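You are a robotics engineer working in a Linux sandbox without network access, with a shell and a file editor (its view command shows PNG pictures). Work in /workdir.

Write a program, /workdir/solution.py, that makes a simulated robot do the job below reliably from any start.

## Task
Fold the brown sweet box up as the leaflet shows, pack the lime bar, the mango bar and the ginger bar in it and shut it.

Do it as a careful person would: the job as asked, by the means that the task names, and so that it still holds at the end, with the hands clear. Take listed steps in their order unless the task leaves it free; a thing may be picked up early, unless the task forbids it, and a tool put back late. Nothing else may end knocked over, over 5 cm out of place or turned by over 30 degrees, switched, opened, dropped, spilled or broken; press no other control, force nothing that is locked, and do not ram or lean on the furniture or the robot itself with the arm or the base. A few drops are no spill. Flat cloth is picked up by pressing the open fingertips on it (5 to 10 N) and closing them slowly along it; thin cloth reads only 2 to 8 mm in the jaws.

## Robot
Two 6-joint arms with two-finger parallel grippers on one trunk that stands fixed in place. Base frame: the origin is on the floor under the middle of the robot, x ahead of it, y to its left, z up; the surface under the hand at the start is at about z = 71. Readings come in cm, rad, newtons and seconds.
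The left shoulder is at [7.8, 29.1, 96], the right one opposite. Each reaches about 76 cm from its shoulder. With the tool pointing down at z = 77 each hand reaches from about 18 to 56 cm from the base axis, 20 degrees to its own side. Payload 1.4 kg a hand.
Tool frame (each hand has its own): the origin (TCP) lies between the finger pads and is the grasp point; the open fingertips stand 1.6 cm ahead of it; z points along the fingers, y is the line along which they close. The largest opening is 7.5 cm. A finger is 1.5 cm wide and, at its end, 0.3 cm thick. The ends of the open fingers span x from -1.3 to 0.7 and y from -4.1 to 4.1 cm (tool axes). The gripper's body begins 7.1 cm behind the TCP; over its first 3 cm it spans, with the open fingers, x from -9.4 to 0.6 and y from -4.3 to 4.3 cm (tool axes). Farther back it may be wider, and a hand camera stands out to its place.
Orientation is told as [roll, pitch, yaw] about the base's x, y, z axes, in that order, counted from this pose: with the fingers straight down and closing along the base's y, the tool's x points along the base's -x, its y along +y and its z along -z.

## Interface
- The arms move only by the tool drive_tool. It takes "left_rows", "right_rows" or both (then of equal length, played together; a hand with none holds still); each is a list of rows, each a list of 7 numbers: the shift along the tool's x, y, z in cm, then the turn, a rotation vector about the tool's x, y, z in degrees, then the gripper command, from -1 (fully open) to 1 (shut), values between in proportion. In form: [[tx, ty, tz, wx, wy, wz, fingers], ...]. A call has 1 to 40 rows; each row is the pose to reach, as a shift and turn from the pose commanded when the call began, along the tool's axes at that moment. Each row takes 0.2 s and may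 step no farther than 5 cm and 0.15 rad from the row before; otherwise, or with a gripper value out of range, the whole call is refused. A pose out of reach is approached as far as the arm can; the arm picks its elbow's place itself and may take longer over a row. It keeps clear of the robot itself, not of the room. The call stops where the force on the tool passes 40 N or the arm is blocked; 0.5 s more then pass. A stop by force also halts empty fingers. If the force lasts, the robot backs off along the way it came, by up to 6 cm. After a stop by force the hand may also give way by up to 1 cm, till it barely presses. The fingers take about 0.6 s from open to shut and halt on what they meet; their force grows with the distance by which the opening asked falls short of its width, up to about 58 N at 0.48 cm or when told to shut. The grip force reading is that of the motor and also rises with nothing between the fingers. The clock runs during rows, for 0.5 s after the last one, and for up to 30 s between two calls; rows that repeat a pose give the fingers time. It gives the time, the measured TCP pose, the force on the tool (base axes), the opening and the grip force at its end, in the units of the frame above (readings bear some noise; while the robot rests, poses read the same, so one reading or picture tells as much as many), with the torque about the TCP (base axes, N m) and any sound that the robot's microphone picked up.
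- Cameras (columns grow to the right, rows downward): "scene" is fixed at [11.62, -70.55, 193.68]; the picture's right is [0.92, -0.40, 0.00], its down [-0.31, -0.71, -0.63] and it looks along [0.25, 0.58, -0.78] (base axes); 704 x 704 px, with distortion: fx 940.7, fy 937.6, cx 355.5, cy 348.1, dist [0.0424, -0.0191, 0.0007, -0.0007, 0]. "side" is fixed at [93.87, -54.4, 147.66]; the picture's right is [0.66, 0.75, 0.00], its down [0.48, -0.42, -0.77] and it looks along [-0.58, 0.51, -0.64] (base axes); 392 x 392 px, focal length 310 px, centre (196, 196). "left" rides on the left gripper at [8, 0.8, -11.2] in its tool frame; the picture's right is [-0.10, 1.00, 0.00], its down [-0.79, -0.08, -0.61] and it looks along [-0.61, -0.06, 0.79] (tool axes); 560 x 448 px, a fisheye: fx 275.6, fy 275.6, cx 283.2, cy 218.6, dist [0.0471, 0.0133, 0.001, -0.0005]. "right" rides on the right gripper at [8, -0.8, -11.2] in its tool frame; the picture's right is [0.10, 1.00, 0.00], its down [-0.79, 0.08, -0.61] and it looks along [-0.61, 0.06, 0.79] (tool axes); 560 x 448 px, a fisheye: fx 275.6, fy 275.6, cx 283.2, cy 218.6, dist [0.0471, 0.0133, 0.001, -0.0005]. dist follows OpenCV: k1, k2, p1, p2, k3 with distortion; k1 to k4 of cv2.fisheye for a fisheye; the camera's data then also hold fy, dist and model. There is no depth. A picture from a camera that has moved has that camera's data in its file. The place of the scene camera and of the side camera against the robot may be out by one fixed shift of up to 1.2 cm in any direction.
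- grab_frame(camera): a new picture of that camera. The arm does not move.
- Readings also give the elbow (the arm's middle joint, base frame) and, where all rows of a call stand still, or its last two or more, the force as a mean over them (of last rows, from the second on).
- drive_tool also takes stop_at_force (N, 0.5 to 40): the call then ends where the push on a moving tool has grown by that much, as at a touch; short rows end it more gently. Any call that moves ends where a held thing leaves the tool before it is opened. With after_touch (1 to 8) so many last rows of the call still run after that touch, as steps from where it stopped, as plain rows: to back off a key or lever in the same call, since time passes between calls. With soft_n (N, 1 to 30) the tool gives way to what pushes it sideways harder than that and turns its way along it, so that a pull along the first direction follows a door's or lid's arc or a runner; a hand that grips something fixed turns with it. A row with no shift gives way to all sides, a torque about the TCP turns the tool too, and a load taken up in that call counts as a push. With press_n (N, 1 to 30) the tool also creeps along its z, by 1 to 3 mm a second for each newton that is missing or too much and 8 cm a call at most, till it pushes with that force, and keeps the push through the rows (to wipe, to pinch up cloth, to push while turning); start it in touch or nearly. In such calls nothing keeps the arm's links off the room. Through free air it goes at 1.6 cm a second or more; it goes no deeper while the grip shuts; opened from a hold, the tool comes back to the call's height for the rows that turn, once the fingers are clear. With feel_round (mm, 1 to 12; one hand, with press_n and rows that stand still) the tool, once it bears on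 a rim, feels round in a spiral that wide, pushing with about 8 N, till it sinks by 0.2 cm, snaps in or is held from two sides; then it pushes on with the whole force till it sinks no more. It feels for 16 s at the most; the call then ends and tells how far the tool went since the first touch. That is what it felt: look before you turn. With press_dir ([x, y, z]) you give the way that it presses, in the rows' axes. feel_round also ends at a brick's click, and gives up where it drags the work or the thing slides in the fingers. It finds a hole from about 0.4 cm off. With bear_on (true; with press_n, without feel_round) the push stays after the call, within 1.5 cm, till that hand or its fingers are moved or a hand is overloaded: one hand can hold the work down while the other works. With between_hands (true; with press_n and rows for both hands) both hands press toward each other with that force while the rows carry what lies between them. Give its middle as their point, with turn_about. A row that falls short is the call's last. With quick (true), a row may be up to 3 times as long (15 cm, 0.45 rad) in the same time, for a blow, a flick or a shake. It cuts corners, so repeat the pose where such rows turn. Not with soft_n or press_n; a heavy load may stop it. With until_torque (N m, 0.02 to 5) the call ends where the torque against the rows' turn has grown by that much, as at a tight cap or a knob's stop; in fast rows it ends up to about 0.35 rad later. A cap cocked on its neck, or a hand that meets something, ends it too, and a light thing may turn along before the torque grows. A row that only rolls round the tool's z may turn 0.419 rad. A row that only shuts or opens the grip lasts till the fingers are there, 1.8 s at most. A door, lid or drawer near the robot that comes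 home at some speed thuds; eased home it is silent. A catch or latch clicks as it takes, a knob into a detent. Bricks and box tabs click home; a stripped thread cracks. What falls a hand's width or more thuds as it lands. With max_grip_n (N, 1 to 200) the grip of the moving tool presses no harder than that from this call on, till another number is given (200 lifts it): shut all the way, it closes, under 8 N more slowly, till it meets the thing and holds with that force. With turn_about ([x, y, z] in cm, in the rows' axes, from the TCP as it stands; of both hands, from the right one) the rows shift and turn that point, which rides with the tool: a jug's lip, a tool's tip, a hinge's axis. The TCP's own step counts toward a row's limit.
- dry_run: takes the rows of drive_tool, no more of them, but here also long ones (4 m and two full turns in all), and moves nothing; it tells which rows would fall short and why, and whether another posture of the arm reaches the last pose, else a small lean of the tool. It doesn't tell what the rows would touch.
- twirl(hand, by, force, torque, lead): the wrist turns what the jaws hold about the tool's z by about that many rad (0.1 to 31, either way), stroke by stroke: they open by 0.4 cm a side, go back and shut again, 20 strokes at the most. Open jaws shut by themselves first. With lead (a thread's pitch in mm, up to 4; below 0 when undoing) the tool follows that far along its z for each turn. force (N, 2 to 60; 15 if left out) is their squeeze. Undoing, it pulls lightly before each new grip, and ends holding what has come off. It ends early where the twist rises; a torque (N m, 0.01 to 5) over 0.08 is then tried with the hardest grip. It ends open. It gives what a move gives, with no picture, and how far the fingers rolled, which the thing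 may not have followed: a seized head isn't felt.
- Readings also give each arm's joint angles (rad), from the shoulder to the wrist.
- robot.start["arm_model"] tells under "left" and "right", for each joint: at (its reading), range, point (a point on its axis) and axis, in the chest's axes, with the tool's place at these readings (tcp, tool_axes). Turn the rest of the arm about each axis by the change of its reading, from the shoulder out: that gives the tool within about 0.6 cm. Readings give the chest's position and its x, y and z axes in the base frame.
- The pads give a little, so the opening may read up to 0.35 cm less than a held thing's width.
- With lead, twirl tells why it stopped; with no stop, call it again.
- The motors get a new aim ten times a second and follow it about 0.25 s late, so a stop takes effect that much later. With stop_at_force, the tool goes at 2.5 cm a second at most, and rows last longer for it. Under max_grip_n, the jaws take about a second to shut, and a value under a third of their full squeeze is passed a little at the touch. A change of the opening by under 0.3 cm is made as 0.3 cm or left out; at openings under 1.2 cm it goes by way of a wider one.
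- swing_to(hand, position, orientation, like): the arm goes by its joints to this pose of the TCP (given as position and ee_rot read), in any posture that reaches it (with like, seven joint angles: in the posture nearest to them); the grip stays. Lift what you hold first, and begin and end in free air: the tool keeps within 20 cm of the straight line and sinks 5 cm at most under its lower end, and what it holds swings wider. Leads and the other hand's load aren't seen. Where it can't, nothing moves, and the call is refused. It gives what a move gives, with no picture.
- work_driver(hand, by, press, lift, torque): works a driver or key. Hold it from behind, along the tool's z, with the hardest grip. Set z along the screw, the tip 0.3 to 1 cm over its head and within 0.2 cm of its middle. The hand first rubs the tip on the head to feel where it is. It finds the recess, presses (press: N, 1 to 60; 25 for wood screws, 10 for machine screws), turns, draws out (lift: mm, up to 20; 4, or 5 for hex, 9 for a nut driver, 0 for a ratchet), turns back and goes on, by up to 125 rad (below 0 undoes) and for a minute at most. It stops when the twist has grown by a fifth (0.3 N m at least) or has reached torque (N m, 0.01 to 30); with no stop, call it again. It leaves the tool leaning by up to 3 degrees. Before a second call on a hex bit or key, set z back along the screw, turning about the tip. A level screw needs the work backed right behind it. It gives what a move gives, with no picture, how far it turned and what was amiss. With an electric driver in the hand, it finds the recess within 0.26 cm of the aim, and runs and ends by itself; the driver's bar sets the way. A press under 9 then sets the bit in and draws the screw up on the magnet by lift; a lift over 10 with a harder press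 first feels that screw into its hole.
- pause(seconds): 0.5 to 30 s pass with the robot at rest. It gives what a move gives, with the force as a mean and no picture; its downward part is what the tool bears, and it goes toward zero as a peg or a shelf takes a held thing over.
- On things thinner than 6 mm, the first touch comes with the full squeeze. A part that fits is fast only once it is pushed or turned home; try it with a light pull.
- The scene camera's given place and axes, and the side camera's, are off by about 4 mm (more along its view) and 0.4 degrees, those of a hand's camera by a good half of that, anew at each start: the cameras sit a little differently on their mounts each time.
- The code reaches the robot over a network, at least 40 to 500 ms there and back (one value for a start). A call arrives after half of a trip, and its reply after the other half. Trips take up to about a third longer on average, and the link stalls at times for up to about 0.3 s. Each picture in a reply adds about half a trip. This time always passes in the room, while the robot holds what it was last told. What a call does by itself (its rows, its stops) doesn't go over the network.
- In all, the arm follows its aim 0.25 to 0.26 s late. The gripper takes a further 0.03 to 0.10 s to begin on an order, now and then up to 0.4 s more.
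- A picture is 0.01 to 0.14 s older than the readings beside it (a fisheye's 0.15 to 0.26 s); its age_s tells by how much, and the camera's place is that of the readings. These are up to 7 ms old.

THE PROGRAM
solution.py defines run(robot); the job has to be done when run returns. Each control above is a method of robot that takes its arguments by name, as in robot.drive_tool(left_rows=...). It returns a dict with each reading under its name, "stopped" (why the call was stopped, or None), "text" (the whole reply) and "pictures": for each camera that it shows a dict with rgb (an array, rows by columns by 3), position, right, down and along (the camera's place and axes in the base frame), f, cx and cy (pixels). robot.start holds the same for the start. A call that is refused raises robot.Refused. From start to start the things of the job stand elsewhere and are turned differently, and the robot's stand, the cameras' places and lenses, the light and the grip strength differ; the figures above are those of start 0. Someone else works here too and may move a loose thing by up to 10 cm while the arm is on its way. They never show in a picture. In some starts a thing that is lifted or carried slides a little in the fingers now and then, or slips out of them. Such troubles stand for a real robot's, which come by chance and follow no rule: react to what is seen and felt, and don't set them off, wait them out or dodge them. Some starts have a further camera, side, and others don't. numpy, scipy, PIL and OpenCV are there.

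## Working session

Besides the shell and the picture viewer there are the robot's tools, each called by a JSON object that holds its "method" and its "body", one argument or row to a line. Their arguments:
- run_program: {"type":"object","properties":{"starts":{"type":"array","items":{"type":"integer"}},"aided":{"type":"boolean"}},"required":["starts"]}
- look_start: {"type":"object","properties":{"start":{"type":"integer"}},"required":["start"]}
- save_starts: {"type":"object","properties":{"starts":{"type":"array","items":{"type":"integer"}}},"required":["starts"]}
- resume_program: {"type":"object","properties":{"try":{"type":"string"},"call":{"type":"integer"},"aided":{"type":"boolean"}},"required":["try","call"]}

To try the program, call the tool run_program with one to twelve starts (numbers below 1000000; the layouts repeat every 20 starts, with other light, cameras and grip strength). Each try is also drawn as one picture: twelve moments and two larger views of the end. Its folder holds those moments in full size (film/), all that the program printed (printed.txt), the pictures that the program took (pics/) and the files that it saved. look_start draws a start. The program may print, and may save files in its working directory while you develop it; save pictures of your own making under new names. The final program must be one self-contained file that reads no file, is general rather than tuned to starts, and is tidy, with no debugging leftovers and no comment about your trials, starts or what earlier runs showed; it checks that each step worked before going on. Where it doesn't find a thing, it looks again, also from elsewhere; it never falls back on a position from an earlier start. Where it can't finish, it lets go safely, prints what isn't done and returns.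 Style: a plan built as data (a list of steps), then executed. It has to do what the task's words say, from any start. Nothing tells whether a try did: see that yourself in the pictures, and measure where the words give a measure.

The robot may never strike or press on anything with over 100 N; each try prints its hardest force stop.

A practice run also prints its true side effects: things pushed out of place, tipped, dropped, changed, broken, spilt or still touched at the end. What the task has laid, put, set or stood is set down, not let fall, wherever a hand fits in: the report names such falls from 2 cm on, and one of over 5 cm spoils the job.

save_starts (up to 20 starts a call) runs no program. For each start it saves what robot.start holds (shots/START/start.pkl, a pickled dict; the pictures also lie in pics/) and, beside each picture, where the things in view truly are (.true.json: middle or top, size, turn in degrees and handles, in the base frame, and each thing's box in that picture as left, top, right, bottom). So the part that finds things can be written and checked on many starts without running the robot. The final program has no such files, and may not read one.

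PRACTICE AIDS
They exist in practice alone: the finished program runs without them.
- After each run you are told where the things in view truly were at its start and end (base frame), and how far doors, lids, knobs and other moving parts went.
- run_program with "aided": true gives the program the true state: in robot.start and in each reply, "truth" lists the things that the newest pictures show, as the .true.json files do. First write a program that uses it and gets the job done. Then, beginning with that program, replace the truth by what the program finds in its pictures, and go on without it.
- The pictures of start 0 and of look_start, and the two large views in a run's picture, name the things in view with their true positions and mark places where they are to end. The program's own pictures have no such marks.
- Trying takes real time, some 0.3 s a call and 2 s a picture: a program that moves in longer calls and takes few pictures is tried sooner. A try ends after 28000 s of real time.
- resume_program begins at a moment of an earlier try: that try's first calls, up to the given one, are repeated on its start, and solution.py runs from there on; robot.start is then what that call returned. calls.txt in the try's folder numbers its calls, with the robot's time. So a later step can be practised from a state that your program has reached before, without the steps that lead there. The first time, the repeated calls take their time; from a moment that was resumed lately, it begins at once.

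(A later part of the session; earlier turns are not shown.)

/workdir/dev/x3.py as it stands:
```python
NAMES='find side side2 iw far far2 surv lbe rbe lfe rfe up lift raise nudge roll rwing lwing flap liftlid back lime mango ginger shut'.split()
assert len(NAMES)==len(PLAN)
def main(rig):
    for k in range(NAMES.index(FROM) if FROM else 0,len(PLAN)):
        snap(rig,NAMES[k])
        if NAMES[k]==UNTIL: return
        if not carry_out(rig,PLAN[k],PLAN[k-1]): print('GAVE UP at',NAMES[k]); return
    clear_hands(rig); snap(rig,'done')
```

```bash
cd /workdir && sed -i '/rig.dbg = R, pushing/d' src/k_ears.py && UNTIL=lift LIMIT=1500 dev/mk.py dev/x3.py 074_start5:lfe 074_start12:up 074_start14:up
```

```text
074_start5 397 lfe
074_start12 396 up
074_start14 459 up
```

{"method": "resume_program", "body": {
  "try": "074_start5",
  "call": 397,
  "aided": true
}}

```text
start 5: the program ran to its end; ended at 1022 s after 140 calls; force stops 1, the hardest at 40 N; side effects: sweets is still touched; picture: runs/079_start5/film.png
truly, at the start (base frame, cm): brown sweet box middle [47.7, 19.6, 73.1], turned -20.0 degrees; lime bar middle [43.9, -11.5, 74.7], turned -91.0 degrees; brown sweet box inside top [47.7, 19.8, 73.3], turned -20.0 degrees; mango bar middle [51.9, -11.6, 74.7], turned -91.0 degrees; ginger bar middle [59.9, -11.7, 74.7], turned -91.0 degrees; wooden tray middle [28.0, -41.5, 74.1], turned 0.0 degrees; brown sweet box left front ear middle [34.5, 14.0, 73.1], turned to -0.0 degrees (shut 90.0, open 0.0); brown sweet box left side middle [37.7, 23.1, 73.1], turned to -0.0 degrees (shut 90.0, open 0.0); brown sweet box wall top middle [43.6, 8.1, 73.1], turned to -0.0 degrees (shut 90.0, open 0.0); brown sweet box front wall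 middle [44.5, 10.6, 73.1], turned to -0.0 degrees (shut 90.0, open 0.0); brown sweet box inner wall middle [42.7, 5.6, 73.1], turned to 0.0 degrees (shut 90.0, open 0.0); brown sweet box left back ear middle [40.9, 32.1, 73.1], turned to 0.0 degrees (shut 90.0, open 0.0); brown sweet box right front ear middle [54.3, 6.9, 73.1], turned to -0.0 degrees (shut 90.0, open 0.0); brown sweet box back wall middle [50.8, 28.6, 73.1], turned to -0.0 degrees (shut 90.0, open 0.0); brown sweet box right side middle [57.6, 16.1, 73.1], turned to -0.0 degrees (shut 90.0, open 0.0); brown sweet box left lid wing middle [45.0, 40.5, 73.1], turned to 0.0 degrees (shut 90.0, open 0.0)
truly, at the end (base frame, cm): brown sweet box middle [42.0, 18.7, 73.1], turned -6.0 degrees; lime bar middle [43.9, -11.5, 74.7], turned -91.0 degrees; brown sweet box inside top [42.1, 18.9, 73.3], turned -6.0 degrees; mango bar middle [51.9, -11.6, 74.7], turned -91.0 degrees; ginger bar middle [59.9, -11.7, 74.7], turned -91.0 degrees; brown sweet box right back ear middle [48.8, 24.8, 76.0], turned to 92.1 degrees (shut 90.0, open 0.0); brown sweet box back wall middle [43.0, 28.2, 73.2], turned to 0.0 degrees (shut 90.0, open 0.0); brown sweet box left back ear middle [37.0, 26.3, 75.7], turned to 84.6 degrees (shut 90.0, open 0.0); brown sweet box right side middle [50.7, 17.9, 75.5], turned to 77.0 degrees (shut 90.0, open 0.0); brown sweet box inner wall middle [40.8, 6.1, 75.5], turned to 86.0 degrees (shut 90.0, open 0.0); brown sweet box left side middle [33.7, 19.5, 75.5], turned to 85.2 degrees (shut 90.0, open 0.0); brown sweet box right front ear middle [47.2, 11.2, 76.1], turned to 87.7 degrees (shut 90.0, open 0.0); brown sweet box left front ear middle [36.0, 12.3, 75.7], turned to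 87.8 degrees (shut 90.0, open 0.0); brown sweet box wall top middle [40.9, 6.5, 73.2], turned to 1.5 degrees (shut 90.0, open 0.0); brown sweet box front wall middle [41.1, 9.2, 73.1], turned to -0.0 degrees (shut 90.0, open 0.0); brown sweet box lid middle [43.8, 37.1, 73.2], turned to -0.0 degrees (shut 90.0, open 0.0)
truly, parts that move: brown sweet box left front ear turns from 90 (shut) to 0 (open) degrees: -0 at the start, -42.1 to 151.5 on the way, 87.8 at the end; brown sweet box left side turns from 90 (shut) to 0 (open) degrees: -0 at the start, -0 to 150.2 on the way, 85.2 at the end; brown sweet box wall top turns from 90 (shut) to 0 (open) degrees: -0 at the start, -0.3 to 10.5 on the way, 1.5 at the end; brown sweet box front wall turns from 90 (shut) to 0 (open) degrees: -0 at the start, -0.1 to 14.7 on the way, -0 at the end; brown sweet box inner wall turns from 90 (shut) to 0 (open) degrees: 0 at the start, 0 to 145.7 on the way, 86 at the end; brown sweet box left back ear turns from 90 (shut) to 0 (open) degrees: 0 at the start, -42 to 146.4 on the way, 84.6 at the end; brown sweet box right front ear turns from 90 (shut) to 0 (open) degrees: -0 at the start, -3.4 to 151.4 on the way, 87.7 at the end; brown sweet box back wall turns from 90 (shut) to 0 (open) degrees: -0 at the start, -0.2 to 0.1 on the way, 0 at the end
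real s 422 cpu 14
```

{"method": "resume_program", "body": {
  "try": "074_start12",
  "call": 396,
  "aided": true
}}

```text
start 12: the program ran to its end; ended at 1006 s after 54 calls; force stops 0; side effects: sweets is still touched; picture: runs/080_start12/film.png
truly, at the start (base frame, cm): brown sweet box middle [50.0, 15.2, 73.1], turned 22.0 degrees; lime bar middle [45.8, -11.1, 74.7], turned -93.0 degrees; brown sweet box inside top [50.0, 15.4, 73.3], turned 22.0 degrees; mango bar middle [53.8, -11.6, 74.7], turned -93.0 degrees; ginger bar middle [61.8, -12.0, 74.7], turned -93.0 degrees; brown sweet box left back ear middle [36.8, 20.2, 73.1], turned to 0.0 degrees (shut 90.0, open 0.0); brown sweet box left side middle [40.2, 11.3, 73.1], turned to -0.0 degrees (shut 90.0, open 0.0); brown sweet box left lid wing middle [34.3, 29.2, 73.1], turned to 0.0 degrees (shut 90.0, open 0.0); brown sweet box back wall middle [46.5, 24.1, 73.1], turned to -0.0 degrees (shut 90.0, open 0.0); brown sweet box left front ear middle [43.8, 2.3, 73.1], turned to -0.0 degrees (shut 90.0, open 0.0); brown sweet box lid middle [43.2, 32.4, 73.1], turned to 0.0 degrees (shut 90.0, open 0.0); brown sweet box front wall middle [53.5, 6.3, 73.1], turned to -0.0 degrees (shut 90.0, open 0.0); sweets board middle [53.8, -11.6, 73.4], turned -93.0 degrees; brown sweet box wall top middle [54.5, 3.8, 73.1], turned to -0.0 degrees (shut 90.0, open 0.0); brown sweet box right back ear middle [56.3, 27.9, 73.1], turned to 0.0 degrees (shut 90.0, open 0.0); brown sweet box lid flap middle [40.1, 40.4, 73.1], turned to 0.0 degrees (shut 90.0, open 0.0)
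truly, at the end (base frame, cm): brown sweet box middle [39.7, 17.4, 73.1], turned -10.0 degrees; lime bar middle [45.8, -11.1, 74.7], turned -93.0 degrees; brown sweet box inside top [39.8, 17.5, 73.3], turned -10.0 degrees; mango bar middle [53.8, -11.6, 74.7], turned -93.0 degrees; ginger bar middle [61.8, -12.0, 74.7], turned -93.0 degrees; brown sweet box back wall middle [41.4, 26.7, 73.1], turned to 0.0 degrees (shut 90.0, open 0.0); brown sweet box right back ear middle [47.0, 23.0, 76.1], turned to 89.5 degrees (shut 90.0, open 0.0); brown sweet box left back ear middle [35.3, 25.3, 75.7], turned to 85.2 degrees (shut 90.0, open 0.0); brown sweet box right side middle [48.3, 15.8, 75.4], turned to 75.6 degrees (shut 90.0, open 0.0); brown sweet box left side middle [31.5, 18.8, 75.5], turned to 85.1 degrees (shut 90.0, open 0.0); brown sweet box inner wall middle [37.5, 4.9, 75.5], turned to 84.3 degrees (shut 90.0, open 0.0); brown sweet box left front ear middle [33.2, 11.5, 75.7], turned to 88.5 degrees (shut 90.0, open 0.0); brown sweet box right front ear middle [44.3, 9.4, 76.2], turned to 85.0 degrees (shut 90.0, open 0.0); brown sweet box wall top middle [37.6, 5.3, 73.2], turned to 1.4 degrees (shut 90.0, open 0.0); brown sweet box front wall middle [38.0, 8.0, 73.1], turned to -0.0 degrees (shut 90.0, open 0.0); brown sweet box lid middle [43.0, 35.6, 73.1], turned to -0.0 degrees (shut 90.0, open 0.0)
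truly, parts that move: brown sweet box left back ear turns from 90 (shut) to 0 (open) degrees: 0 at the start, -45.3 to 146.6 on the way, 85.2 at the end; brown sweet box left side turns from 90 (shut) to 0 (open) degrees: -0 at the start, -0 to 150.9 on the way, 85.1 at the end; brown sweet box left lid wing turns from 90 (shut) to 0 (open) degrees: 0 at the start, 0 to 0 on the way, 0 at the end; brown sweet box back wall turns from 90 (shut) to 0 (open) degrees: -0 at the start, -0 to 0.1 on the way, 0 at the end; brown sweet box left front ear turns from 90 (shut) to 0 (open) degrees: -0 at the start, -45.4 to 152.1 on the way, 88.5 at the end; brown sweet box lid turns from 90 (shut) to 0 (open) degrees: 0 at the start, -0.1 to 0.1 on the way, -0 at the end; brown sweet box front wall turns from 90 (shut) to 0 (open) degrees: -0 at the start, -0.2 to 11.9 on the way, -0 at the end; brown sweet box wall top turns from 90 (shut) to 0 (open) degrees: -0 at the start, -0.2 to 10.4 on the way, 1.4 at the end
real s 160 cpu 8
```

```bash
cd /workdir; for r in 079 080; do cat runs/${r}_*/out.txt | cut -c1-200; done
```

```text
resumed lfe 397 mismatch 0.03
== lfe @398 t=762.9
  #406 l 0.72/175 box 41.3 18.2 -9 err(-0.1 -0.3 -0.3 -0 t0) ls 89/87 lfe -6/-19 lbe 85/85 rs 79/78 rbe 94/92 iw 32/33
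    hold l tip [0.45 1.81 0.49] z [ 0.   -0.54 -0.84] dq [ 0.3 -0.1 -0.  -0.4  0.5  0.2] gap 0.0
  #411 r 0.83/146 box 41.3 18.2 -9 err(-0.1 -0.2 -0.3 -0 t0) lfe -6/-19
    goal 62 short 3.4    #414 true {}
  #418 r 0.85/186 box 41.4 18.4 -8 err(-0.2 -0.1 -0.3 -0 t0)
  #421 r 0.87/142 box 41.4 18.4 -8 err(-0.2 -0.1 -0.3 -0 t0)
    goal 62 short 3.5    #424 true {}
  #428 r 0.86/184 box 41.6 18.5 -7 err(-0.2 -0.1 -0.3 -1 t0) lbe 88/85
  #431 r 0.89/138 box 41.6 18.5 -7 err(-0.2 -0.1 -0.3 -1 t0) lbe 89/85
    goal 62 short 3.9    #434 true {'lbe': 84.6}
  #438 r 0.84/184 box 41.8 18.6 -6 err(-0.2 -0.1 -0.3 0 t0) lbe 90/85
  #441 r 0.89/139 box 41.8 18.5 -6 err(-0.2 -0.2 -0.3 0 t0) lbe 90/85
    goal 62 short 0.9    #446 true {'lfe': 57.1, 'lbe': 84.6}
  #450 r 0.83/173 box 41.8 18.6 -6 err(-0.2 -0.1 -0.3 0 t0) lfe 30/31 lbe 91/85
  #453 r 0.84/118 box 42.0 18.6 -6 err(-0.0 -0.1 -0.4 0 t0) lbe 91/85
    goal 148 short 0.4    #455 true {'lfe': 151.4, 'ls': 85.3, 'lbe': 84.6}
  #459 r 0.78/98 box 41.9 18.5 -5 err(-0.1 -0.2 -0.5 1 t0) ls 86/85 lfe 87/88 lbe 91/85
== rfe @460 t=902.2
  #463 r 0.85/72 box 42.0 18.6 -5 err(0.0 -0.1 -0.4 1 t0) lbe 91/85
    goal 62 short 0.2    #465 true {'rfe': 59.9, 'lbe': 84.6, 'rs': 85.9}
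  #469 r 0.84/74 box 42.1 18.6 -6 err(0.1 -0.1 -0.4 0 t0) lbe 91/85 rfe 32/33
  #472 r 0.90/103 box 42.0 18.6 -5 err(0.0 -0.1 -0.5 1 t0) lbe 91/85
    goal 148 short 0.1    #474 true {'rfe': 151.4, 'rs': 77.0, 'lbe': 84.6}
  #478 r 0.78/113 box 42.1 18.6 -6 err(0.1 -0.1 -0.5 0 t0) lbe 91/85 rs 76/77 rfe 87/88
== up @479 t=945.4
  #482 r 0.85/143 box 42.1 18.6 -6 err(0.1 -0.1 -0.4 0 t0)
      force [ 0.16 -1.65  1.05] miss [ 0.12 -0.1  -0.07]    #487 true {}
      force [ 0.25 -0.51  1.38] miss [0.09 0.18 0.13]    #490 true {}
      force [ 0.67  3.52 -1.87] miss [0.07 0.24 0.01]    #494 true {'iw': 42.7}
      force [ 0.7   5.07 -3.88] miss [ 0.13  0.4  -0.4 ]    #496 true {'iw': 51.0}
      force [-0.06  0.1   1.84] miss [-0.13  0.    0.28]    #500 true {'iw': 61.9, 'wt': 7.8, 'fw': 5.6}
      force [-0.21  1.7  -1.17] miss [-0.06 -0.07 -0.18]    #503 true {'iw': 72.3, 'wt': 9.3, 'fw': 6.5}
      force [-0.29  1.85 -1.52] miss [-0.07  0.04 -0.11]    #504 true {'iw': 82.2, 'wt': 10.0, 'fw': 5.5}
     r tip [  0.07 -12.99   1.21] z [-0.    0.11 -0.99] dq [-0.3 -0.4  0.6 -0.4 -0.5  0.1] gap 0.0
    #504 true {'iw': 82.2, 'wt': 10.0, 'fw': 5.5}
  #508 r 0.81/117 box 42.1 18.6 -6 err(0.1 -0.1 -0.4 0 t0) iw 49~3/46
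  #511 r 0.80/126 box 41.9 18.7 -6 err(-0.1 -0.0 -0.4 0 t0) iw 50/46
      force [ 0.14 -0.98  0.91] miss [-0.02 -0.12 -0.03]    #516 true {}
      force [0.07 0.59 1.26] miss [0.02 0.15 0.17]    #518 true {'iw': 60.7}
      force [ 0.61  1.44 -0.66] miss [ 0.06 -0.09 -0.11]    #521 true {'iw': 80.1, 'wt': 7.8, 'fw': 4.5}
      force [0.18 2.09 0.96] miss [ 0.04 -0.45 -0.26]    #525 true {'iw': 100.7, 'wt': 10.5, 'fw': 14.0}
      force [ 0.5   3.57 -0.88] miss [ 0.04 -0.16 -0.02]    #528 true {'iw': 128.4, 'wt': 9.4, 'fw': 5.0}
      force [ 0.3  -0.22 -0.9 ] miss [-0.08 -0.28 -0.18]    #532 true {'iw': 145.7, 'wt': 8.3}
     r tip [ 0.08 -9.68  2.08] z [ 0.    0.71 -0.7 ] dq [ 0.1  0.1 -0.3 -0.3 -0.3  0.5] gap 0.0
    #532 true {'iw': 145.7, 'wt': 8.3}
  #536 r 0.80/146 box 42.1 18.6 -6 err(0.1 -0.1 -0.3 0 t0) iw 85/86
== lift @537 t=1022.1
resumed up 396 mismatch 0.03
== up @397 t=915.7
  #400 r 0.71/126 box 39.5 17.5 -10 err(-0.2 0.1 -0.2 0 t0) ls 86/85 lfe 90/88 lbe 86/85 rs 75/76 rfe 84/85 rbe 90/90 iw 27/28
      force [-0.49 -0.91  1.17] miss [ 0.01 -0.11 -0.01]    #405 true {}
      force [ 0.07  3.28 -2.08] miss [ 0.12  0.09 -0.02]    #408 true {'iw': 34.5}
      force [ 0.09  3.76 -2.41] miss [0.03 0.16 0.03]    #409 true {'iw': 40.7, 'wt': 4.8}
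      force [ 0.05  5.41 -3.65] miss [ 0.08  0.54 -0.05]    #411 true {'iw': 45.8, 'wt': 5.4}
      force [ 0.09  1.43 -1.03] miss [-0.08 -0.32  0.68]    #415 true {'iw': 68.2, 'wt': 8.5}
      force [-0.2   1.8  -0.59] miss [-0.05  0.08  0.1 ]    #417 true {'iw': 70.9, 'wt': 9.3, 'fw': 5.1}
      force [-0.35  2.12 -1.32] miss [-0.11  0.05 -0.19]    #418 true {'iw': 78.5, 'wt': 10.3, 'fw': 7.3}
     r tip [  0.11 -13.     1.29] z [ 0.    0.1  -0.99] dq [-0.1 -0.2 -0.1  0.3  0.1  0. ] gap 0.0
    #418 true {'iw': 78.5, 'wt': 10.3, 'fw': 7.3}
  #422 r 0.67/103 box 39.3 17.7 -10 err(-0.4 0.3 -0.2 0 t0) iw 50~12/44
  #425 r 0.68/103 box 39.2 17.7 -10 err(-0.5 0.3 -0.2 0 t0) iw 50~2/44
  #428 r 0.63/97 box 39.3 17.7 -10 err(-0.4 0.3 -0.2 0 t0) iw 50/44
      force [-0.4   0.41  0.52] miss [-0.15 -0.13 -0.07]    #432 true {}
      force [-0.55  1.21  0.65] miss [-0.07  0.1   0.11]    #433 true {'iw': 59.0, 'wt': 4.3, 'fw': 4.0}
      force [-0.54  1.56  0.41] miss [ 0.   -0.05 -0.01]    #434 true {'iw': 75.2, 'wt': 8.2, 'fw': 6.6}
      force [0.29 1.4  1.76] miss [ 0.13 -0.34 -0.07]    #438 true {'iw': 100.6, 'wt': 10.4, 'fw': 11.9}
      force [ 0.53  3.19 -0.57] miss [-0.09 -0.19 -0.06]    #441 true {'iw': 125.9, 'wt': 9.3, 'fw': 5.4}
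      force [-0.61  0.94 -1.33] miss [-0.26 -0.23 -0.19]    #445 true {'iw': 142.2, 'wt': 8.5}
     r tip [ 0.26 -9.72  2.09] z [ 0.    0.71 -0.7 ] dq [-0.1  0.1 -0.6  0.  -0.2  0. ] gap 0.0
    #445 true {'iw': 142.2, 'wt': 8.5}
  #449 r 0.63/111 box 39.5 17.5 -10 err(-0.2 0.1 -0.2 0 t0) iw 79/84
== lift @450 t=1005.9
```

```bash
cd /workdir && cat dev/tt.py | head -30; python3 dev/tt.py runs/079_start5 411 447 "left front ear,left side,inner wall" 2>&1 | cut -c1-200 | head -60
```

```text
#!/usr/bin/env python3
"""tt.py RUNDIR a b panels : compact truth per drive call, with box pose and tilt"""
import sys,pickle,numpy as np
d=pickle.load(open(f'/workdir/runs/{sys.argv[1]}/dev.pkl','rb')); a,b=int(sys.argv[2]),int(sys.argv[3])
want=sys.argv[4].split(','); last=None; step=int(sys.argv[5]) if len(sys.argv)>5 else 1; i=0
def short(n): return ''.join(w[0] for w in n.split()) if ' ' in n else n
for n,name,k,r in d['log']:
    if not a<=n<=b or name!='drive_tool': continue
    T={short(t['name'].replace('brown sweet box','').strip()):t for t in r.get('truth') or []}
    h=[x[0] for x in k if x.endswith('_rows')]
    s=' '.join(f"{p} {T[p].get('now'):.0f}" if 'now' in T[p] else f"{p} {np.round(T[p]['centre'],1).tolist()}" for p in want if p in T); bx=T.get('')
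    s+=bx and f" box {bx['centre'][0]:.1f} {bx['centre'][1]:.1f} {bx['centre'][2]:.1f} {bx['yaw']} t{bx.get('tilt')}" or ''
    i+=1
    if s!=last and i%step==0: print(n,*h,s,(r.get('stopped') or '')[:40])
    last=s
Traceback (most recent call last):
  File "/workdir/dev/tt.py", line 4, in <module>
    d=pickle.load(open(f'/workdir/runs/{sys.argv[1]}/dev.pkl','rb')); a,b=int(sys.argv[2]),int(sys.argv[3])
                  ~~~~^^^^^^^^^^^^^^^^^^^^^^^^^^^^^^^^^^^^^^^^^^^^^
FileNotFoundError: [Errno 2] No such file or directory: '/workdir/runs/runs/079_start5/dev.pkl'
```

```bash
cd /workdir; python3 dev/tt.py 079_start5 411 447 lfe,ls,iw,fw 2>&1 | cut -c1-200 | head -60; cat dev/pics.py | head -20; ls runs/079_start5 runs/079_start5/pics | head -50
```

```text
412 r lfe -19 ls 87 iw 33 fw 1 box 41.4 18.4 73.1 -9.0 t0 
413 r lfe 1 ls 92 iw 33 fw 0 box 41.4 18.5 73.1 -9.0 t0 
414 r lfe 1 ls 92 iw 33 fw 0 box 41.6 18.5 73.1 -8.0 t0 
416 r lfe -7 ls 89 iw 33 fw 0 box 41.6 18.5 73.1 -8.0 t0 
423 r lfe 1 ls 92 iw 33 fw 0 box 41.7 18.5 73.1 -7.0 t0 
424 r lfe 1 ls 92 iw 33 fw 0 box 41.8 18.6 73.1 -7.0 t0 
426 r lfe -6 ls 89 iw 33 fw 0 box 41.8 18.6 73.1 -6.0 t0 
433 r lfe 1 ls 92 iw 32 fw 0 box 41.9 18.6 73.1 -6.0 t0 
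434 r lfe 1 ls 92 iw 32 fw 0 box 42.0 18.6 73.1 -6.0 t0 
436 r lfe -7 ls 89 iw 32 fw 0 box 42.0 18.7 73.1 -6.0 t0 
443 r lfe 36 ls 92 iw 32 fw 0 box 42.0 18.7 73.1 -6.0 t0 
444 r lfe 42 ls 92 iw 32 fw 0 box 42.0 18.7 73.1 -6.0 t0 
445 r lfe 48 ls 92 iw 32 fw 0 box 42.0 18.7 73.1 -6.0 t0 
446 r lfe 57 ls 92 iw 32 fw 0 box 42.0 18.7 73.1 -6.0 t0 
"""pics.py RUN n,n,n [crop x0,y0,x1,y1] [cols] [scale] [fit]"""
exec(open('/workdir/dev/lib.py').read())
d=load_run(sys.argv[1] if sys.argv[1]!='-' else None); o=dict(a.split('=') for a in sys.argv[3:]); ims=[]; s=float(o.get('s',1)); c=[int(v) for v in o.get('c','0,0,560,448').split(',')]
for n in map(int,sys.argv[2].split(',')):
    p=load_pic(d['pic'][n]); L=[l for l in d['looks'] if l[0]==n]
    if L and o.get('fit'):
        w=unp(L[0][2]); v=w.view(L[0][1],p); f,_=w.fit(L[0][1],v); im=draw(f,s); im[cv2.resize(v.free,im.shape[1::-1])<0.5,2]=110; print(n,round(f.share,2),round(f.seen),f.state()[2].round())
    else: im=cv2.resize(p['rgb'],None,fx=s,fy=s,interpolation=cv2.INTER_CUBIC)
    if p['rgb'].shape[0]!=448: im=cv2.resize(im,(int(560*s),int(448*s)))
    im=im[int(c[1]*s):int(c[3]*s),int(c[0]*s):int(c[2]*s)].copy(); cv2.putText(im,str(n),(4,18),0,0.6,(255,255,0),2); ims.append(im)
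sheet(ims,int(o.get('n',min(3,len(ims)))))
runs/079_start5:
calls.txt
dev.pkl
film
film.png
out.txt
pics
printed.txt
solution.py

runs/079_start5/pics:
459_left.json
459_left.png
464_right.json
464_right.png
471_right.json
471_right.png
474_right.json
474_right.png
482_right.json
482_right.png
485_right.json
485_right.png
492_right.json
492_right.png
495_right.json
495_right.png
505_right.json
505_right.png
508_right.json
508_right.png
514_right.json
514_right.png
518_right.json
518_right.png
525_right.json
525_right.png
528_right.json
528_right.png
534_right.json
534_right.png
538_right.json
538_right.png
565_right.json
565_right.png
568_right.json
568_right.png
593_right.json
593_right.png
```

```bash
cd /workdir && sed -n 1,75p src/c_box.py; python3 dev/tt.py 079_start5 411 447 lfe,wt,iw,fw 2>&1 | cut -c1-200 | head -20
```

```text
# ---------------------------------------------------------------- the blank
# Box frame: the origin is the middle of the base, in the middle of the card; y runs toward the lid.

HALF_CARD = 0.15


def mirrored(points):
    return [(-x, y) for x, y in points[::-1]]


def symmetric(half):
    return half + mirrored(half)


def make_panels():
    """Name: (parent, point on the crease, way out from the crease, outline), all as they lie flat."""
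    panels = {'base': (None, (0, 0), (1, 0), symmetric([(8.15, -7.15), (8.15, 7.15)]))}
    for side, sign in (('left', -1), ('right', 1)):
        def outline(points):
            return points if sign > 0 else mirrored(points)
        panels[side + ' side'] = ('base', (sign * 8.15, 0), (sign, 0),
                                  outline([(8.15, -6.85), (12.88, -6.85), (12.88, 6.85), (8.15, 6.85)]))
        panels[side + ' front ear'] = (side + ' side', (sign * 10.55, -6.85), (0, -1), outline(
            [(8.42, -6.85), (8.42, -13.0), (11.8, -13.0), (12.7, -11.0), (12.7, -6.85)]))
        panels[side + ' back ear'] = (side + ' side', (sign * 10.55, 6.85), (0, 1), outline(
            [(12.7, 6.85), (12.7, 10.3), (11.8, 12.2), (8.42, 12.2), (8.42, 6.85)]))
    panels['front wall'] = ('base', (0, -7.15), (0, -1), symmetric([(8.25, -11.85), (8.25, -7.15)]))
    panels['wall top'] = ('front wall', (0, -11.85), (0, -1), symmetric([(7.9, -12.55), (7.9, -11.85)]))
    panels['inner wall'] = ('wall top', (0, -12.55), (0, -1), symmetric(
        [(2.7, -17.2), (2.9, -17.55), (6.0, -17.55), (6.2, -17.2), (7.6, -17.2), (7.87, -12.55)]))
    panels['back wall'] = ('base', (0, 7.15), (0, 1), symmetric([(8.15, 7.15), (8.15, 11.85)]))
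    panels['lid'] = ('back wall', (0, 11.85), (0, 1), symmetric([(7.72, 11.85), (7.72, 25.17)]))
    panels['lid flap'] = ('lid', (0, 25.17), (0, 1), symmetric([(7.2, 25.17), (6.1, 29.1)]))
    wing = [(7.7, 12.5), (8.7, 12.75), (9.7, 13.6), (10.7, 14.9), (11.65, 16.7), (11.65, 23.0), (7.7, 24.5)]
    panels['left lid wing'] = ('lid', (-7.7, 18.55), (-1, 0), mirrored(wing))
    panels['right lid wing'] = ('lid', (7.7, 18.55), (1, 0), wing)
    return panels


class Blank:
    """The panels of the box, their creases and points along their edges."""

    GRID = 0.05
    SLOTS = [[(2.55, -6.85), (2.55, -6.4), (6.3, -6.4), (6.3, -6.85)]]

    def __init__(self):
        panels = make_panels()
        self.names = list(panels)
        self.index = {name: i for i, name in enumerate(self.names)}
        self.parent = np.array([self.index.get(p[0], -1) for p in panels.values()])
        self.pivot = np.array([(*p[1], 0) for p in panels.values()], float)
        self.out = np.array([(*p[2], 0) for p in panels.values()], float)
        self.axis = cross(self.out, EZ)
        self.outline = [np.array([(*v, 0) for v in p[3]], float) for p in panels.values()]
        self.below = np.eye(len(panels), dtype=bool)
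        for i in range(1, len(panels)):
            self.below[:, i] |= self.below[:, self.parent[i]]
        self.map = np.full((1000, 600), -1, np.int8)
        for i, outline in enumerate(self.outline):
            mask = np.zeros(self.map.shape, np.uint8)
            cv2.fillPoly(mask, [np.round(self.cell(outline)).astype(np.int32)], 1)
            self.map[mask > 0] = i
        self.sample_edges()

    def borne_by(self, panel):
        return [name for name, parent in zip(self.names, self.parent) if parent == self.index[panel]]

    def cell(self, flat):
        return (flat[..., :2] + (15, 19)) / self.GRID

    def panel_at(self, flat):
        c = np.clip(np.round(self.cell(flat)), 0, (599, 999)).astype(int)
        return self.map[c[..., 1], c[..., 0]]
412 r lfe -19 wt -0 iw 33 fw 1 box 41.4 18.4 73.1 -9.0 t0 
413 r lfe 1 wt -0 iw 33 fw 0 box 41.4 18.5 73.1 -9.0 t0 
414 r lfe 1 wt -0 iw 33 fw 0 box 41.6 18.5 73.1 -8.0 t0 
416 r lfe -7 wt -0 iw 33 fw 0 box 41.6 18.5 73.1 -8.0 t0 
423 r lfe 1 wt -0 iw 33 fw 0 box 41.7 18.5 73.1 -7.0 t0 
424 r lfe 1 wt -0 iw 33 fw 0 box 41.8 18.6 73.1 -7.0 t0 
426 r lfe -6 wt -0 iw 33 fw 0 box 41.8 18.6 73.1 -6.0 t0 
433 r lfe 1 wt -0 iw 32 fw 0 box 41.9 18.6 73.1 -6.0 t0 
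434 r lfe 1 wt -0 iw 32 fw 0 box 42.0 18.6 73.1 -6.0 t0 
436 r lfe -7 wt -0 iw 32 fw 0 box 42.0 18.7 73.1 -6.0 t0 
443 r lfe 36 wt -0 iw 32 fw 0 box 42.0 18.7 73.1 -6.0 t0 
444 r lfe 42 wt -0 iw 32 fw 0 box 42.0 18.7 73.1 -6.0 t0 
445 r lfe 48 wt -0 iw 32 fw 0 box 42.0 18.7 73.1 -6.0 t0 
446 r lfe 57 wt -0 iw 32 fw 0 box 42.0 18.7 73.1 -6.0 t0 
```

```bash
cd /workdir && cat src/h_pliers.py
```

```text
# ---------------------------------------------------------------- folding a flap with one hand

CREASE_STIFFNESS = 0.066
PAD_STIFFNESS = 57


def springs_to(fold):
    """The angle at which a crease comes to rest after it was held at this one."""
    return max(0.0, 0.63 * fold - 7)


def fold_for(rest):
    return (rest + 7) / 0.63


class Pliers:
    """One fingertip pins the panel that lies on the table while the other finger folds its flap up and over.

    Points are (u, z) across the crease: u runs from the crease out along the flat flap.
    """

    STEEP = 38

    def __init__(self, world, panel, along, flip):
        i = BLANK.index[panel]
        self.length, self.width, span, middle = FLAPS[panel]
        self.panel, self.out, self.start = panel, world.axes @ BLANK.out[i], max(0.0, world.angle(panel))
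        self.origin = world.at(*(BLANK.pivot[i] + (middle + along * span) * BLANK.axis[i]))
        self.flip, self.low = flip, self.start < self.STEEP
        self.away = max(0, self.out @ unit((self.origin - world.arms['left'].points[0]) * (1, 1, 0)))
        self.edge, self.press = self.face(self.start, 1)[-1, 0], np.interp(self.start, (18, 30, 45), (25, 20, 18))
        self.pin = np.array([-0.4 if self.low else -min(OPEN - 0.7 - self.edge, self.length + 0.5), HALF_CARD])
        self.level = np.degrees(np.interp(self.start, (3, 10), (-0.26, -0.15)) / (self.edge - self.pin[0]))

    def vector(self, u, z):
        return u * self.out + z * EZ

    def face(self, angle, side):
        """Points on the flap's outer (1) or inner (-1) face."""
        radius = np.linspace(0, self.length, 60)[:, None]
        return radius * (cos(angle), sin(angle)) + side * HALF_CARD * np.array([sin(angle), -cos(angle)])

    def resists(self, angle):
        """The force with which the edge springs back."""
        return CREASE_STIFFNESS * self.width * np.clip(angle - self.start, 0, 0.37 * angle + 7) / self.length

    def way(self, tilt, gap, press=0.0, inward=0.0, lift=0.0, slide=0.0, squeeze=0.0):
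        closing = self.vector(cos(tilt), sin(tilt))
        inward -= self.away * np.clip(tilt / 20, 0, 1) * (inward + 0.15)
        pin = self.origin + self.vector(*(self.pin + (slide, lift + 0.15 * abs(sin(tilt)))))
        R = frame(self.vector(sin(tilt), -cos(tilt)), self.flip * closing)
        return Way(pin + (0.15 + gap / 2) * closing, R, max(0.0, gap - squeeze), -press * self.vector(inward, 1), pin)

    def follow(self, arm):
        """Takes the pin to be where it has got to. Gives the tool's tilt."""
        tip, R = arm.pose()
        closing = self.flip * R[:, 1]
        shift = tip - (0.15 + arm.opening / 2) * closing - self.origin
        self.pin[0] = shift @ self.out
        self.origin = self.origin + (shift - self.pin[0] * self.out) * (1, 1, 0)
        return np.degrees(np.arcsin(closing[2]))

    def down(self):
        gap = min(self.edge - self.pin[0] + (0.7 if self.low else 0.9), OPEN)
        over = self.length * sin(min(self.start + 10, 90)) + 1.5
        ways = [self.way(self.level, gap, lift=lift) for lift in (over, 0.8, -0.3)]
        return ways + [self.way(self.level, gap, 12), self.way(self.level, gap, self.press, 0.1)]

    def roll(self, arm, tilt, gap):
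        """The flap's edge sticks to the pad and rises as the tool rolls."""
        return self.way(tilt, arm.opening, min(self.press, np.interp(tilt, (15, 33), (25, 21))), 0.2).moved(gap=gap)

    def upright(self, arm):
        """The closing pad drives the flap upright."""
        gaps = np.linspace(min(self.edge - self.pin[0], arm.opening), 0.35, 8)
        return [self.way(self.level, gap, 20, 0.3, squeeze=0.4) for gap in gaps]

    def overfold(self, start, goal, most_tilt):
        """Drives a steep flap on and presses it down toward the pin."""
        ways = []
        for angle in np.linspace(start, goal, int(abs(goal - start) / 3) + 2):
            outer, inner = self.face(angle, 1) - self.pin, self.face(angle, -1) - self.pin
            tilt = min(max(self.level, 1.1 * (angle - max(self.start, 78))), heading(outer[34]), most_tilt)
            closing, up = (cos(tilt), sin(tilt)), (-sin(tilt), cos(tilt))
            if ways and (inner @ closing).min() < 0.25:
                break
            gap = (outer[34] @ closing if angle > 155 else (outer[outer @ up > -0.1] @ closing).max(initial=0)) - 0.15
            ways.append(self.way(tilt, gap, np.interp(angle, (70, 110), (17, 21)), 0.25))
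        return ways

    def release(self, arm):
        tilt = self.follow(arm)
        if self.low:
            return [self.way(tilt, min(self.length + 1.6, OPEN), 12)]
        return [self.way(tilt, arm.opening + 0.6, 18), self.way(tilt / 2, OPEN, 14), self.way(0, OPEN, 10)]

    def lookout(self):
        """A place from which the flap's edge is seen against the table."""
        return self.way(0, OPEN, lift=6.5, slide=-14 - self.pin[0])


def plan_pliers(rig, panel):
    """The pliers for the most effective stroke that the left arm can reach, and their greatest tilt."""
    world, options = rig.world, []
    rims = world.rims([panel] + BLANK.borne_by(panel))
    for tilt in (40, 37, 34, 31, 28, 25, 22) if world.angle(panel) < Pliers.STEEP else (31, 27, 24, 20):
        for along in (0, -1, 1):
            for flip in (1, -1):
                pliers = Pliers(world, panel, along, flip)
                checks = [pliers.way(-2, 7, 23), pliers.way(tilt, 4.2, 21, 0.2) if pliers.low else pliers.way(tilt, 3, 19, 0.2)]
                if min(way.clearance(rims) for way in checks) > 0.3:
                    options.append((checks, 0.012 * tilt - 0.025 * abs(along), (pliers, tilt)))
    return rig.choose('left', options, 'the ' + panel)


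def set_down(rig, pliers):
    """Presses the pin on the card, touching down anew where it lands aside. Tells whether it bears."""
    arm, down, shift = rig.arms['left'], pliers.down(), 0
    rig.move('left', down[:2], max_grip_n=35)
    for _ in range(3 * pliers.low):
        shift += (down[1].tip - arm.pose()[0]) @ pliers.out
        rig.move('left', [way.moved(shift * pliers.out) for way in down[1:3]], speed=0.8)
        print('     touch', round(shift, 2), round((arm.pose()[0] - down[2].tip) @ pliers.out, 2))  # DEV
        if abs((arm.pose()[0] - down[2].tip) @ pliers.out) < 0.25:
            break
    return rig.move('left', [way.moved(shift * pliers.out) for way in down[2:]], speed=0.8)


def grip_edge(rig, pliers):
    """Closes on a low flap's edge, which slides the pin into the crease. Tells what the edge does, or None after a stop."""
    arm = rig.arms['left']
    pliers.level -= np.clip(pliers.follow(arm) - pliers.level, -1.5, 1.5)
    width, wanted = pliers.edge - 0.2, np.interp(pliers.start, (3, 13), (16, 22))
    for _ in range(4):
        if arm.gap < width + 0.1 and not rig.move('left', [pliers.roll(arm, pliers.level, width + 0.15)], rest=0):
            return None
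        if not rig.move('left', [pliers.roll(arm, pliers.level, width - wanted / PAD_STIFFNESS)]):
            return None
        pliers.follow(arm)
        tell(rig, 'left', pliers.panel, width)  # DEV
        if arm.grip > 0.72 * wanted:
            break
        if pliers.start > 18 and arm.grip < 6 and arm.opening < pliers.edge - 0.5:
            return 'yields'
        width = arm.gap + (arm.grip / PAD_STIFFNESS if arm.grip > 1 else -0.05)
    return 'resists'


def pry(rig, pliers, goal, most_tilt):
    """Raises a flap that is gripped by its edge while the grip lasts. Gives how far."""
    arm, risen = rig.arms['left'], 0
    most = min(goal - pliers.start, most_tilt - pliers.level)
    while risen < most and arm.grip * (0.4 + sin(pliers.start)) > pliers.resists(pliers.start + risen + 5):
        steps = np.linspace(risen, min(risen + 6, most), 5)[1:]
        if not rig.move('left', [pliers.roll(arm, pliers.level + step, arm.gap) for step in steps], rest=0):
            break
        risen = steps[-1]
    return pliers.start + risen


def press_over(rig, pliers, goal, most_tilt):
    """Folds a steep flap over to the goal, minding where the pin has slid to. Gives how far."""
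    reached = pliers.start
    for angle in (78, 105, goal - 20, goal - 7, goal):
        if reached < angle <= goal:
            if not rig.move('left', pliers.overfold(reached, angle, most_tilt), speed=0.6, spin=0.055, rest=2):
                break
            tell(rig, 'left', pliers.panel, angle)  # DEV
            pliers.follow(rig.arms['left'])
            reached = angle
    return reached


def stroke(rig, pliers, goal, most_tilt):
    """Folds a flap as far toward the goal as one stroke can, holds it and lets it go. Gives about how far that was."""
    arm = rig.arms['left']
    edge = set_down(rig, pliers) and (grip_edge(rig, pliers) if pliers.low else 'steep')
    if edge == 'steep':
        reached = press_over(rig, pliers, goal, most_tilt)
    elif edge == 'resists':
        reached = pry(rig, pliers, goal, most_tilt)
    elif edge == 'yields':
        rig.move('left', pliers.upright(arm), speed=0.6, rest=4)
        reached = np.degrees(np.arccos(min(arm.opening / pliers.length, 1)))
    else:
        reached = pliers.start
        rig.move('left', [Way(*arm.pose(), min(arm.opening + 1.5, OPEN))], rest=2)
    tell(rig, 'left', pliers.panel, reached)  # DEV
    if edge:
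        rig.wait(4)
        rig.move('left', pliers.release(arm), speed=0.45)
    rig.lift_off('left', pliers.length + 1.5)
    return reached


def fold_once(rig, panel, goal, done=lambda: False):
    """Makes one stroke on a flap, unless it is done, and looks how it stays. Gives about how far the stroke went."""
    world = rig.world
    place_box(rig)
    if not rig.approach('left', lambda: [plan_pliers(rig, panel)[0].down()], done):
        return 0
    pliers, most_tilt = plan_pliers(rig, panel)
    reached = stroke(rig, pliers, goal, most_tilt)
    world.stir(0.5, 2)
    world.expect(panel, 90, 6)
    if reached > 135:
        for ear in BLANK.borne_by(panel):
            world.expect(ear, 0.6 * (138 - reached), 3.9)
    rig.travel('left', pliers.lookout())
    rig.measure('left', panel, max(pliers.start, springs_to(reached)), 6 if pliers.low else 10)
    return reached


def fold_flap(rig, panel, least, goal):
    """Folds a flap toward the goal, stroke by stroke, till it stays at the least angle."""
    world, most = rig.world, min(goal + 12, 176)

    def done():
        return world.beyond(panel, least)

    for _ in range(12):
        reached = fold_once(rig, panel, goal, done)
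        if done():
            return
        if reached >= goal:
            goal = min(goal + np.clip(fold_for(least + 3) - fold_for(world.angle(panel)), 0, 8), most)
    raise Failed(f'the {panel} does not stay folded')


def press_side(rig, side, goal):
    """Presses a standing side inward once more, so that it comes to rest nearer to upright."""
    for _ in range(3):
        if fold_once(rig, side, goal) >= goal - 7 and rig.world.beyond(side, 72):
            return
    raise Failed(f'the {side} does not stay upright')
```

```bash
cd /workdir; for s in 5 12 14 18 13 ; do echo "--- $s"; sed -n '/== iw/,/== far/p' runs/074_start$s/out.txt | grep -v touch | cut -c1-150; done | grep -v "^  #.*l 0.*box [0-9. -]*err([^)]*)$" | head -120
```

```text
--- 5
== iw @163 t=304.4
  #166 l 0.83/84 box 40.4 17.4 -10 err(-0.6 -0.9 -0.3 -1 t0) lfe -9~4/-19 lbe -9~4/-19
   #170 4.45 tilt -3.0 in 0.04 gap 4.59 G 24.1 a 0.3
   #175 30.0 tilt 26.2 in 0.18 gap 4.40 G 10.1 a 26.5
  #182 l 0.88/117 box 40.4 17.3 -10 err(-0.6 -0.9 -0.3 -1 t0) lfe -9~4/-19 lbe -20/-19 iw 8/10
  #185 l 0.82/82 box 40.4 17.3 -10 err(-0.6 -0.9 -0.3 -1 t0) lfe -9~4/-19
   #189 4.43 tilt -3.0 in -0.29 gap 4.73 G 30.0 a 10.3
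   #194 37.91 tilt 28.0 in 0.01 gap 4.30 G 8.9 a 40.4
  #201 l 0.87/106 box 40.4 17.4 -10 err(-0.6 -0.8 -0.3 -1 t0) lfe -9~4/-19 iw 17/19
  #204 l 0.84/87 box 40.4 17.3 -10 err(-0.6 -0.9 -0.3 -1 t0) lfe -9~4/-19
   #208 4.29 tilt -1.8 in 0.04 gap 4.19 G 13.3 a 20.6
   #210 4.14 tilt -1.6 in 0.06 gap 4.14 G 18.5 a 21.2
   #217 56.0 tilt 37.8 in 0.19 gap 3.91 G 14.0 a 61.3
  #224 l 0.85/115 box 40.3 17.1 -10 err(-0.7 -1.1 -0.3 -1 t0) lfe -9~4/-19 iw 25~2/33
== far @225 t=411.5
--- 12
== iw @142 t=302.3
  #145 l 0.71/96 box 40.3 17.3 -11 err(0.1 0.3 -0.3 0 t0) lfe -9~4/-22 lbe -9~4/-22
   #149 4.45 tilt -2.8 in -0.10 gap 4.67 G 23.7 a 0.6
   #154 30.0 tilt 26.9 in 0.21 gap 4.35 G 9.4 a 28.0
  #161 l 0.80/123 box 40.3 17.2 -10 err(0.1 0.4 -0.3 1 t0) lfe -9~4/-22 lbe -9~4/-22 iw 9/11
  #164 l 0.84/91 box 40.3 17.2 -10 err(0.1 0.4 -0.3 1 t0) lfe -9~4/-22 lbe -9~4/-22
   #168 4.41 tilt -2.2 in -0.09 gap 4.39 G 15.9 a 12.5
   #173 39.3 tilt 28.2 in 0.04 gap 4.26 G 8.6 a 42.0
  #180 l 0.78/142 box 40.3 17.2 -10 err(0.1 0.4 -0.3 1 t0) lfe -22/-22 lbe -9~4/-22 iw 18/20
  #183 l 0.86/107 box 40.2 17.2 -10 err(0.0 0.4 -0.3 1 t0) lbe -9~4/-22
   #187 4.25 tilt -2.1 in -0.09 gap 4.21 G 18.1 a 22.0
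   #192 48.89 tilt 28.5 in -0.00 gap 4.02 G 5.4 a 53.2
  #199 l 0.81/145 box 40.3 17.3 -10 err(0.1 0.5 -0.3 1 t0) lbe -23/-22 iw 25/28
== far @200 t=421.0
--- 14
== iw @163 t=356.7
  #166 l 0.87/92 box 40.3 17.4 -10 err(0.3 0.0 -0.0 -0 t0) lfe -9~4/-14
   #170 4.45 tilt -3.2 in 0.05 gap 4.43 G 18.0 a 0.6
   #175 30.0 tilt 26.7 in 0.23 gap 4.29 G 9.1 a 28.0
  #182 l 0.90/128 box 40.3 17.3 -10 err(0.4 0.1 -0.0 0 t0) lfe -9~4/-14 iw 9/11
  #185 l 0.84/100 box 40.2 17.3 -10 err(0.3 0.1 0.0 -0 t0) lfe -12/-14
   #189 4.41 tilt -2.7 in -0.51 gap 4.74 G 33.6 a 11.6
   #194 39.18 tilt 28.6 in -0.10 gap 4.22 G 7.4 a 41.6
  #201 l 0.84/154 box 40.2 17.4 -10 err(0.2 0.1 0.0 0 t0) iw 17/20
   #208 4.25 tilt -2.2 in -0.14 gap 4.18 G 17.4 a 21.9
   #213 48.91 tilt 28.4 in 0.01 gap 3.98 G 6.3 a 52.7
  #220 l 0.85/148 box 40.2 17.4 -10 err(0.2 0.1 0.0 0 t0) iw 26/28
== far @221 t=476.3
--- 18
== iw @161 t=305.0
  #164 l 0.86/94 box 40.3 17.5 -11 err(1.0 -0.2 -0.5 -1 t0) lfe -9~4/-24 lbe -9~4/-24
   #168 4.45 tilt -3.2 in -0.11 gap 4.83 G 36.8 a -0.1
   #174 36.0 tilt 32.3 in 0.16 gap 4.38 G 9.0 a 32.8
  #181 l 0.90/115 box 40.4 17.5 -10 err(1.1 -0.1 -0.5 -0 t0) lfe -9~4/-24 lbe -9~4/-24 iw 14/14
  #184 l 0.88/89 box 40.3 17.5 -11 err(1.0 -0.1 -0.5 -1 t0) lfe -9~4/-24 lbe -9~4/-24
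   #188 4.34 tilt -2.2 in -0.00 gap 4.20 G 15.9 a 16.1
   #194 50.2 tilt 34.1 in 0.08 gap 4.09 G 8.5 a 51.7
  #201 l 0.91/98 box 40.4 17.6 -10 err(1.0 -0.1 -0.5 -0 t0) lfe -9~4/-24 lbe -9~4/-24 iw 25/27
== far @202 t=378.8
--- 13
== iw @194 t=431.1
  #197 l 0.81/95 box 40.8 17.6 -10 err(-0.4 -0.3 -0.8 -1 t0) lfe -9~4/-27 lbe -9~4/-27
   #201 4.45 tilt -2.9 in 0.13 gap 4.51 G 17.5 a 1.0
   #206 30.0 tilt 26.2 in 0.18 gap 4.37 G 9.6 a 27.6
  #213 l 0.90/121 box 40.8 17.7 -10 err(-0.4 -0.1 -0.9 -1 t0) lfe -9~4/-27 lbe -9~4/-27 iw 10/11
  #216 l 0.85/98 box 40.8 17.6 -10 err(-0.4 -0.2 -0.9 -1 t0) lfe -9~4/-27 lbe -9~4/-27
   #220 4.4 tilt -2.4 in -0.23 gap 4.61 G 18.6 a 12.1
   #225 40.24 tilt 29.2 in 0.12 gap 4.15 G 8.5 a 43.4
  #232 l 0.90/108 box 40.9 17.9 -10 err(-0.4 -0.0 -0.9 -1 t0) lfe -9~4/-27 lbe -9~4/-27 iw 19/21
  #235 l 0.86/101 box 40.8 17.8 -10 err(-0.5 -0.1 -0.8 -1 t0) lfe -9~4/-27 lbe -9~4/-27
   #239 4.21 tilt -1.7 in 0.00 gap 4.01 G 12.3 a 23.7
   #241 4.04 tilt -1.4 in 0.10 gap 3.96 G 17.1 a 23.3
   #247 56.0 tilt 34.3 in 0.02 gap 3.89 G 13.0 a 59.2
  #254 l 0.90/108 box 40.8 18.0 -10 err(-0.5 -0.2 -0.9 -1 t0) lfe -9~4/-27 lbe -9~4/-27 iw 31/32
== far @255 t=557.5
```

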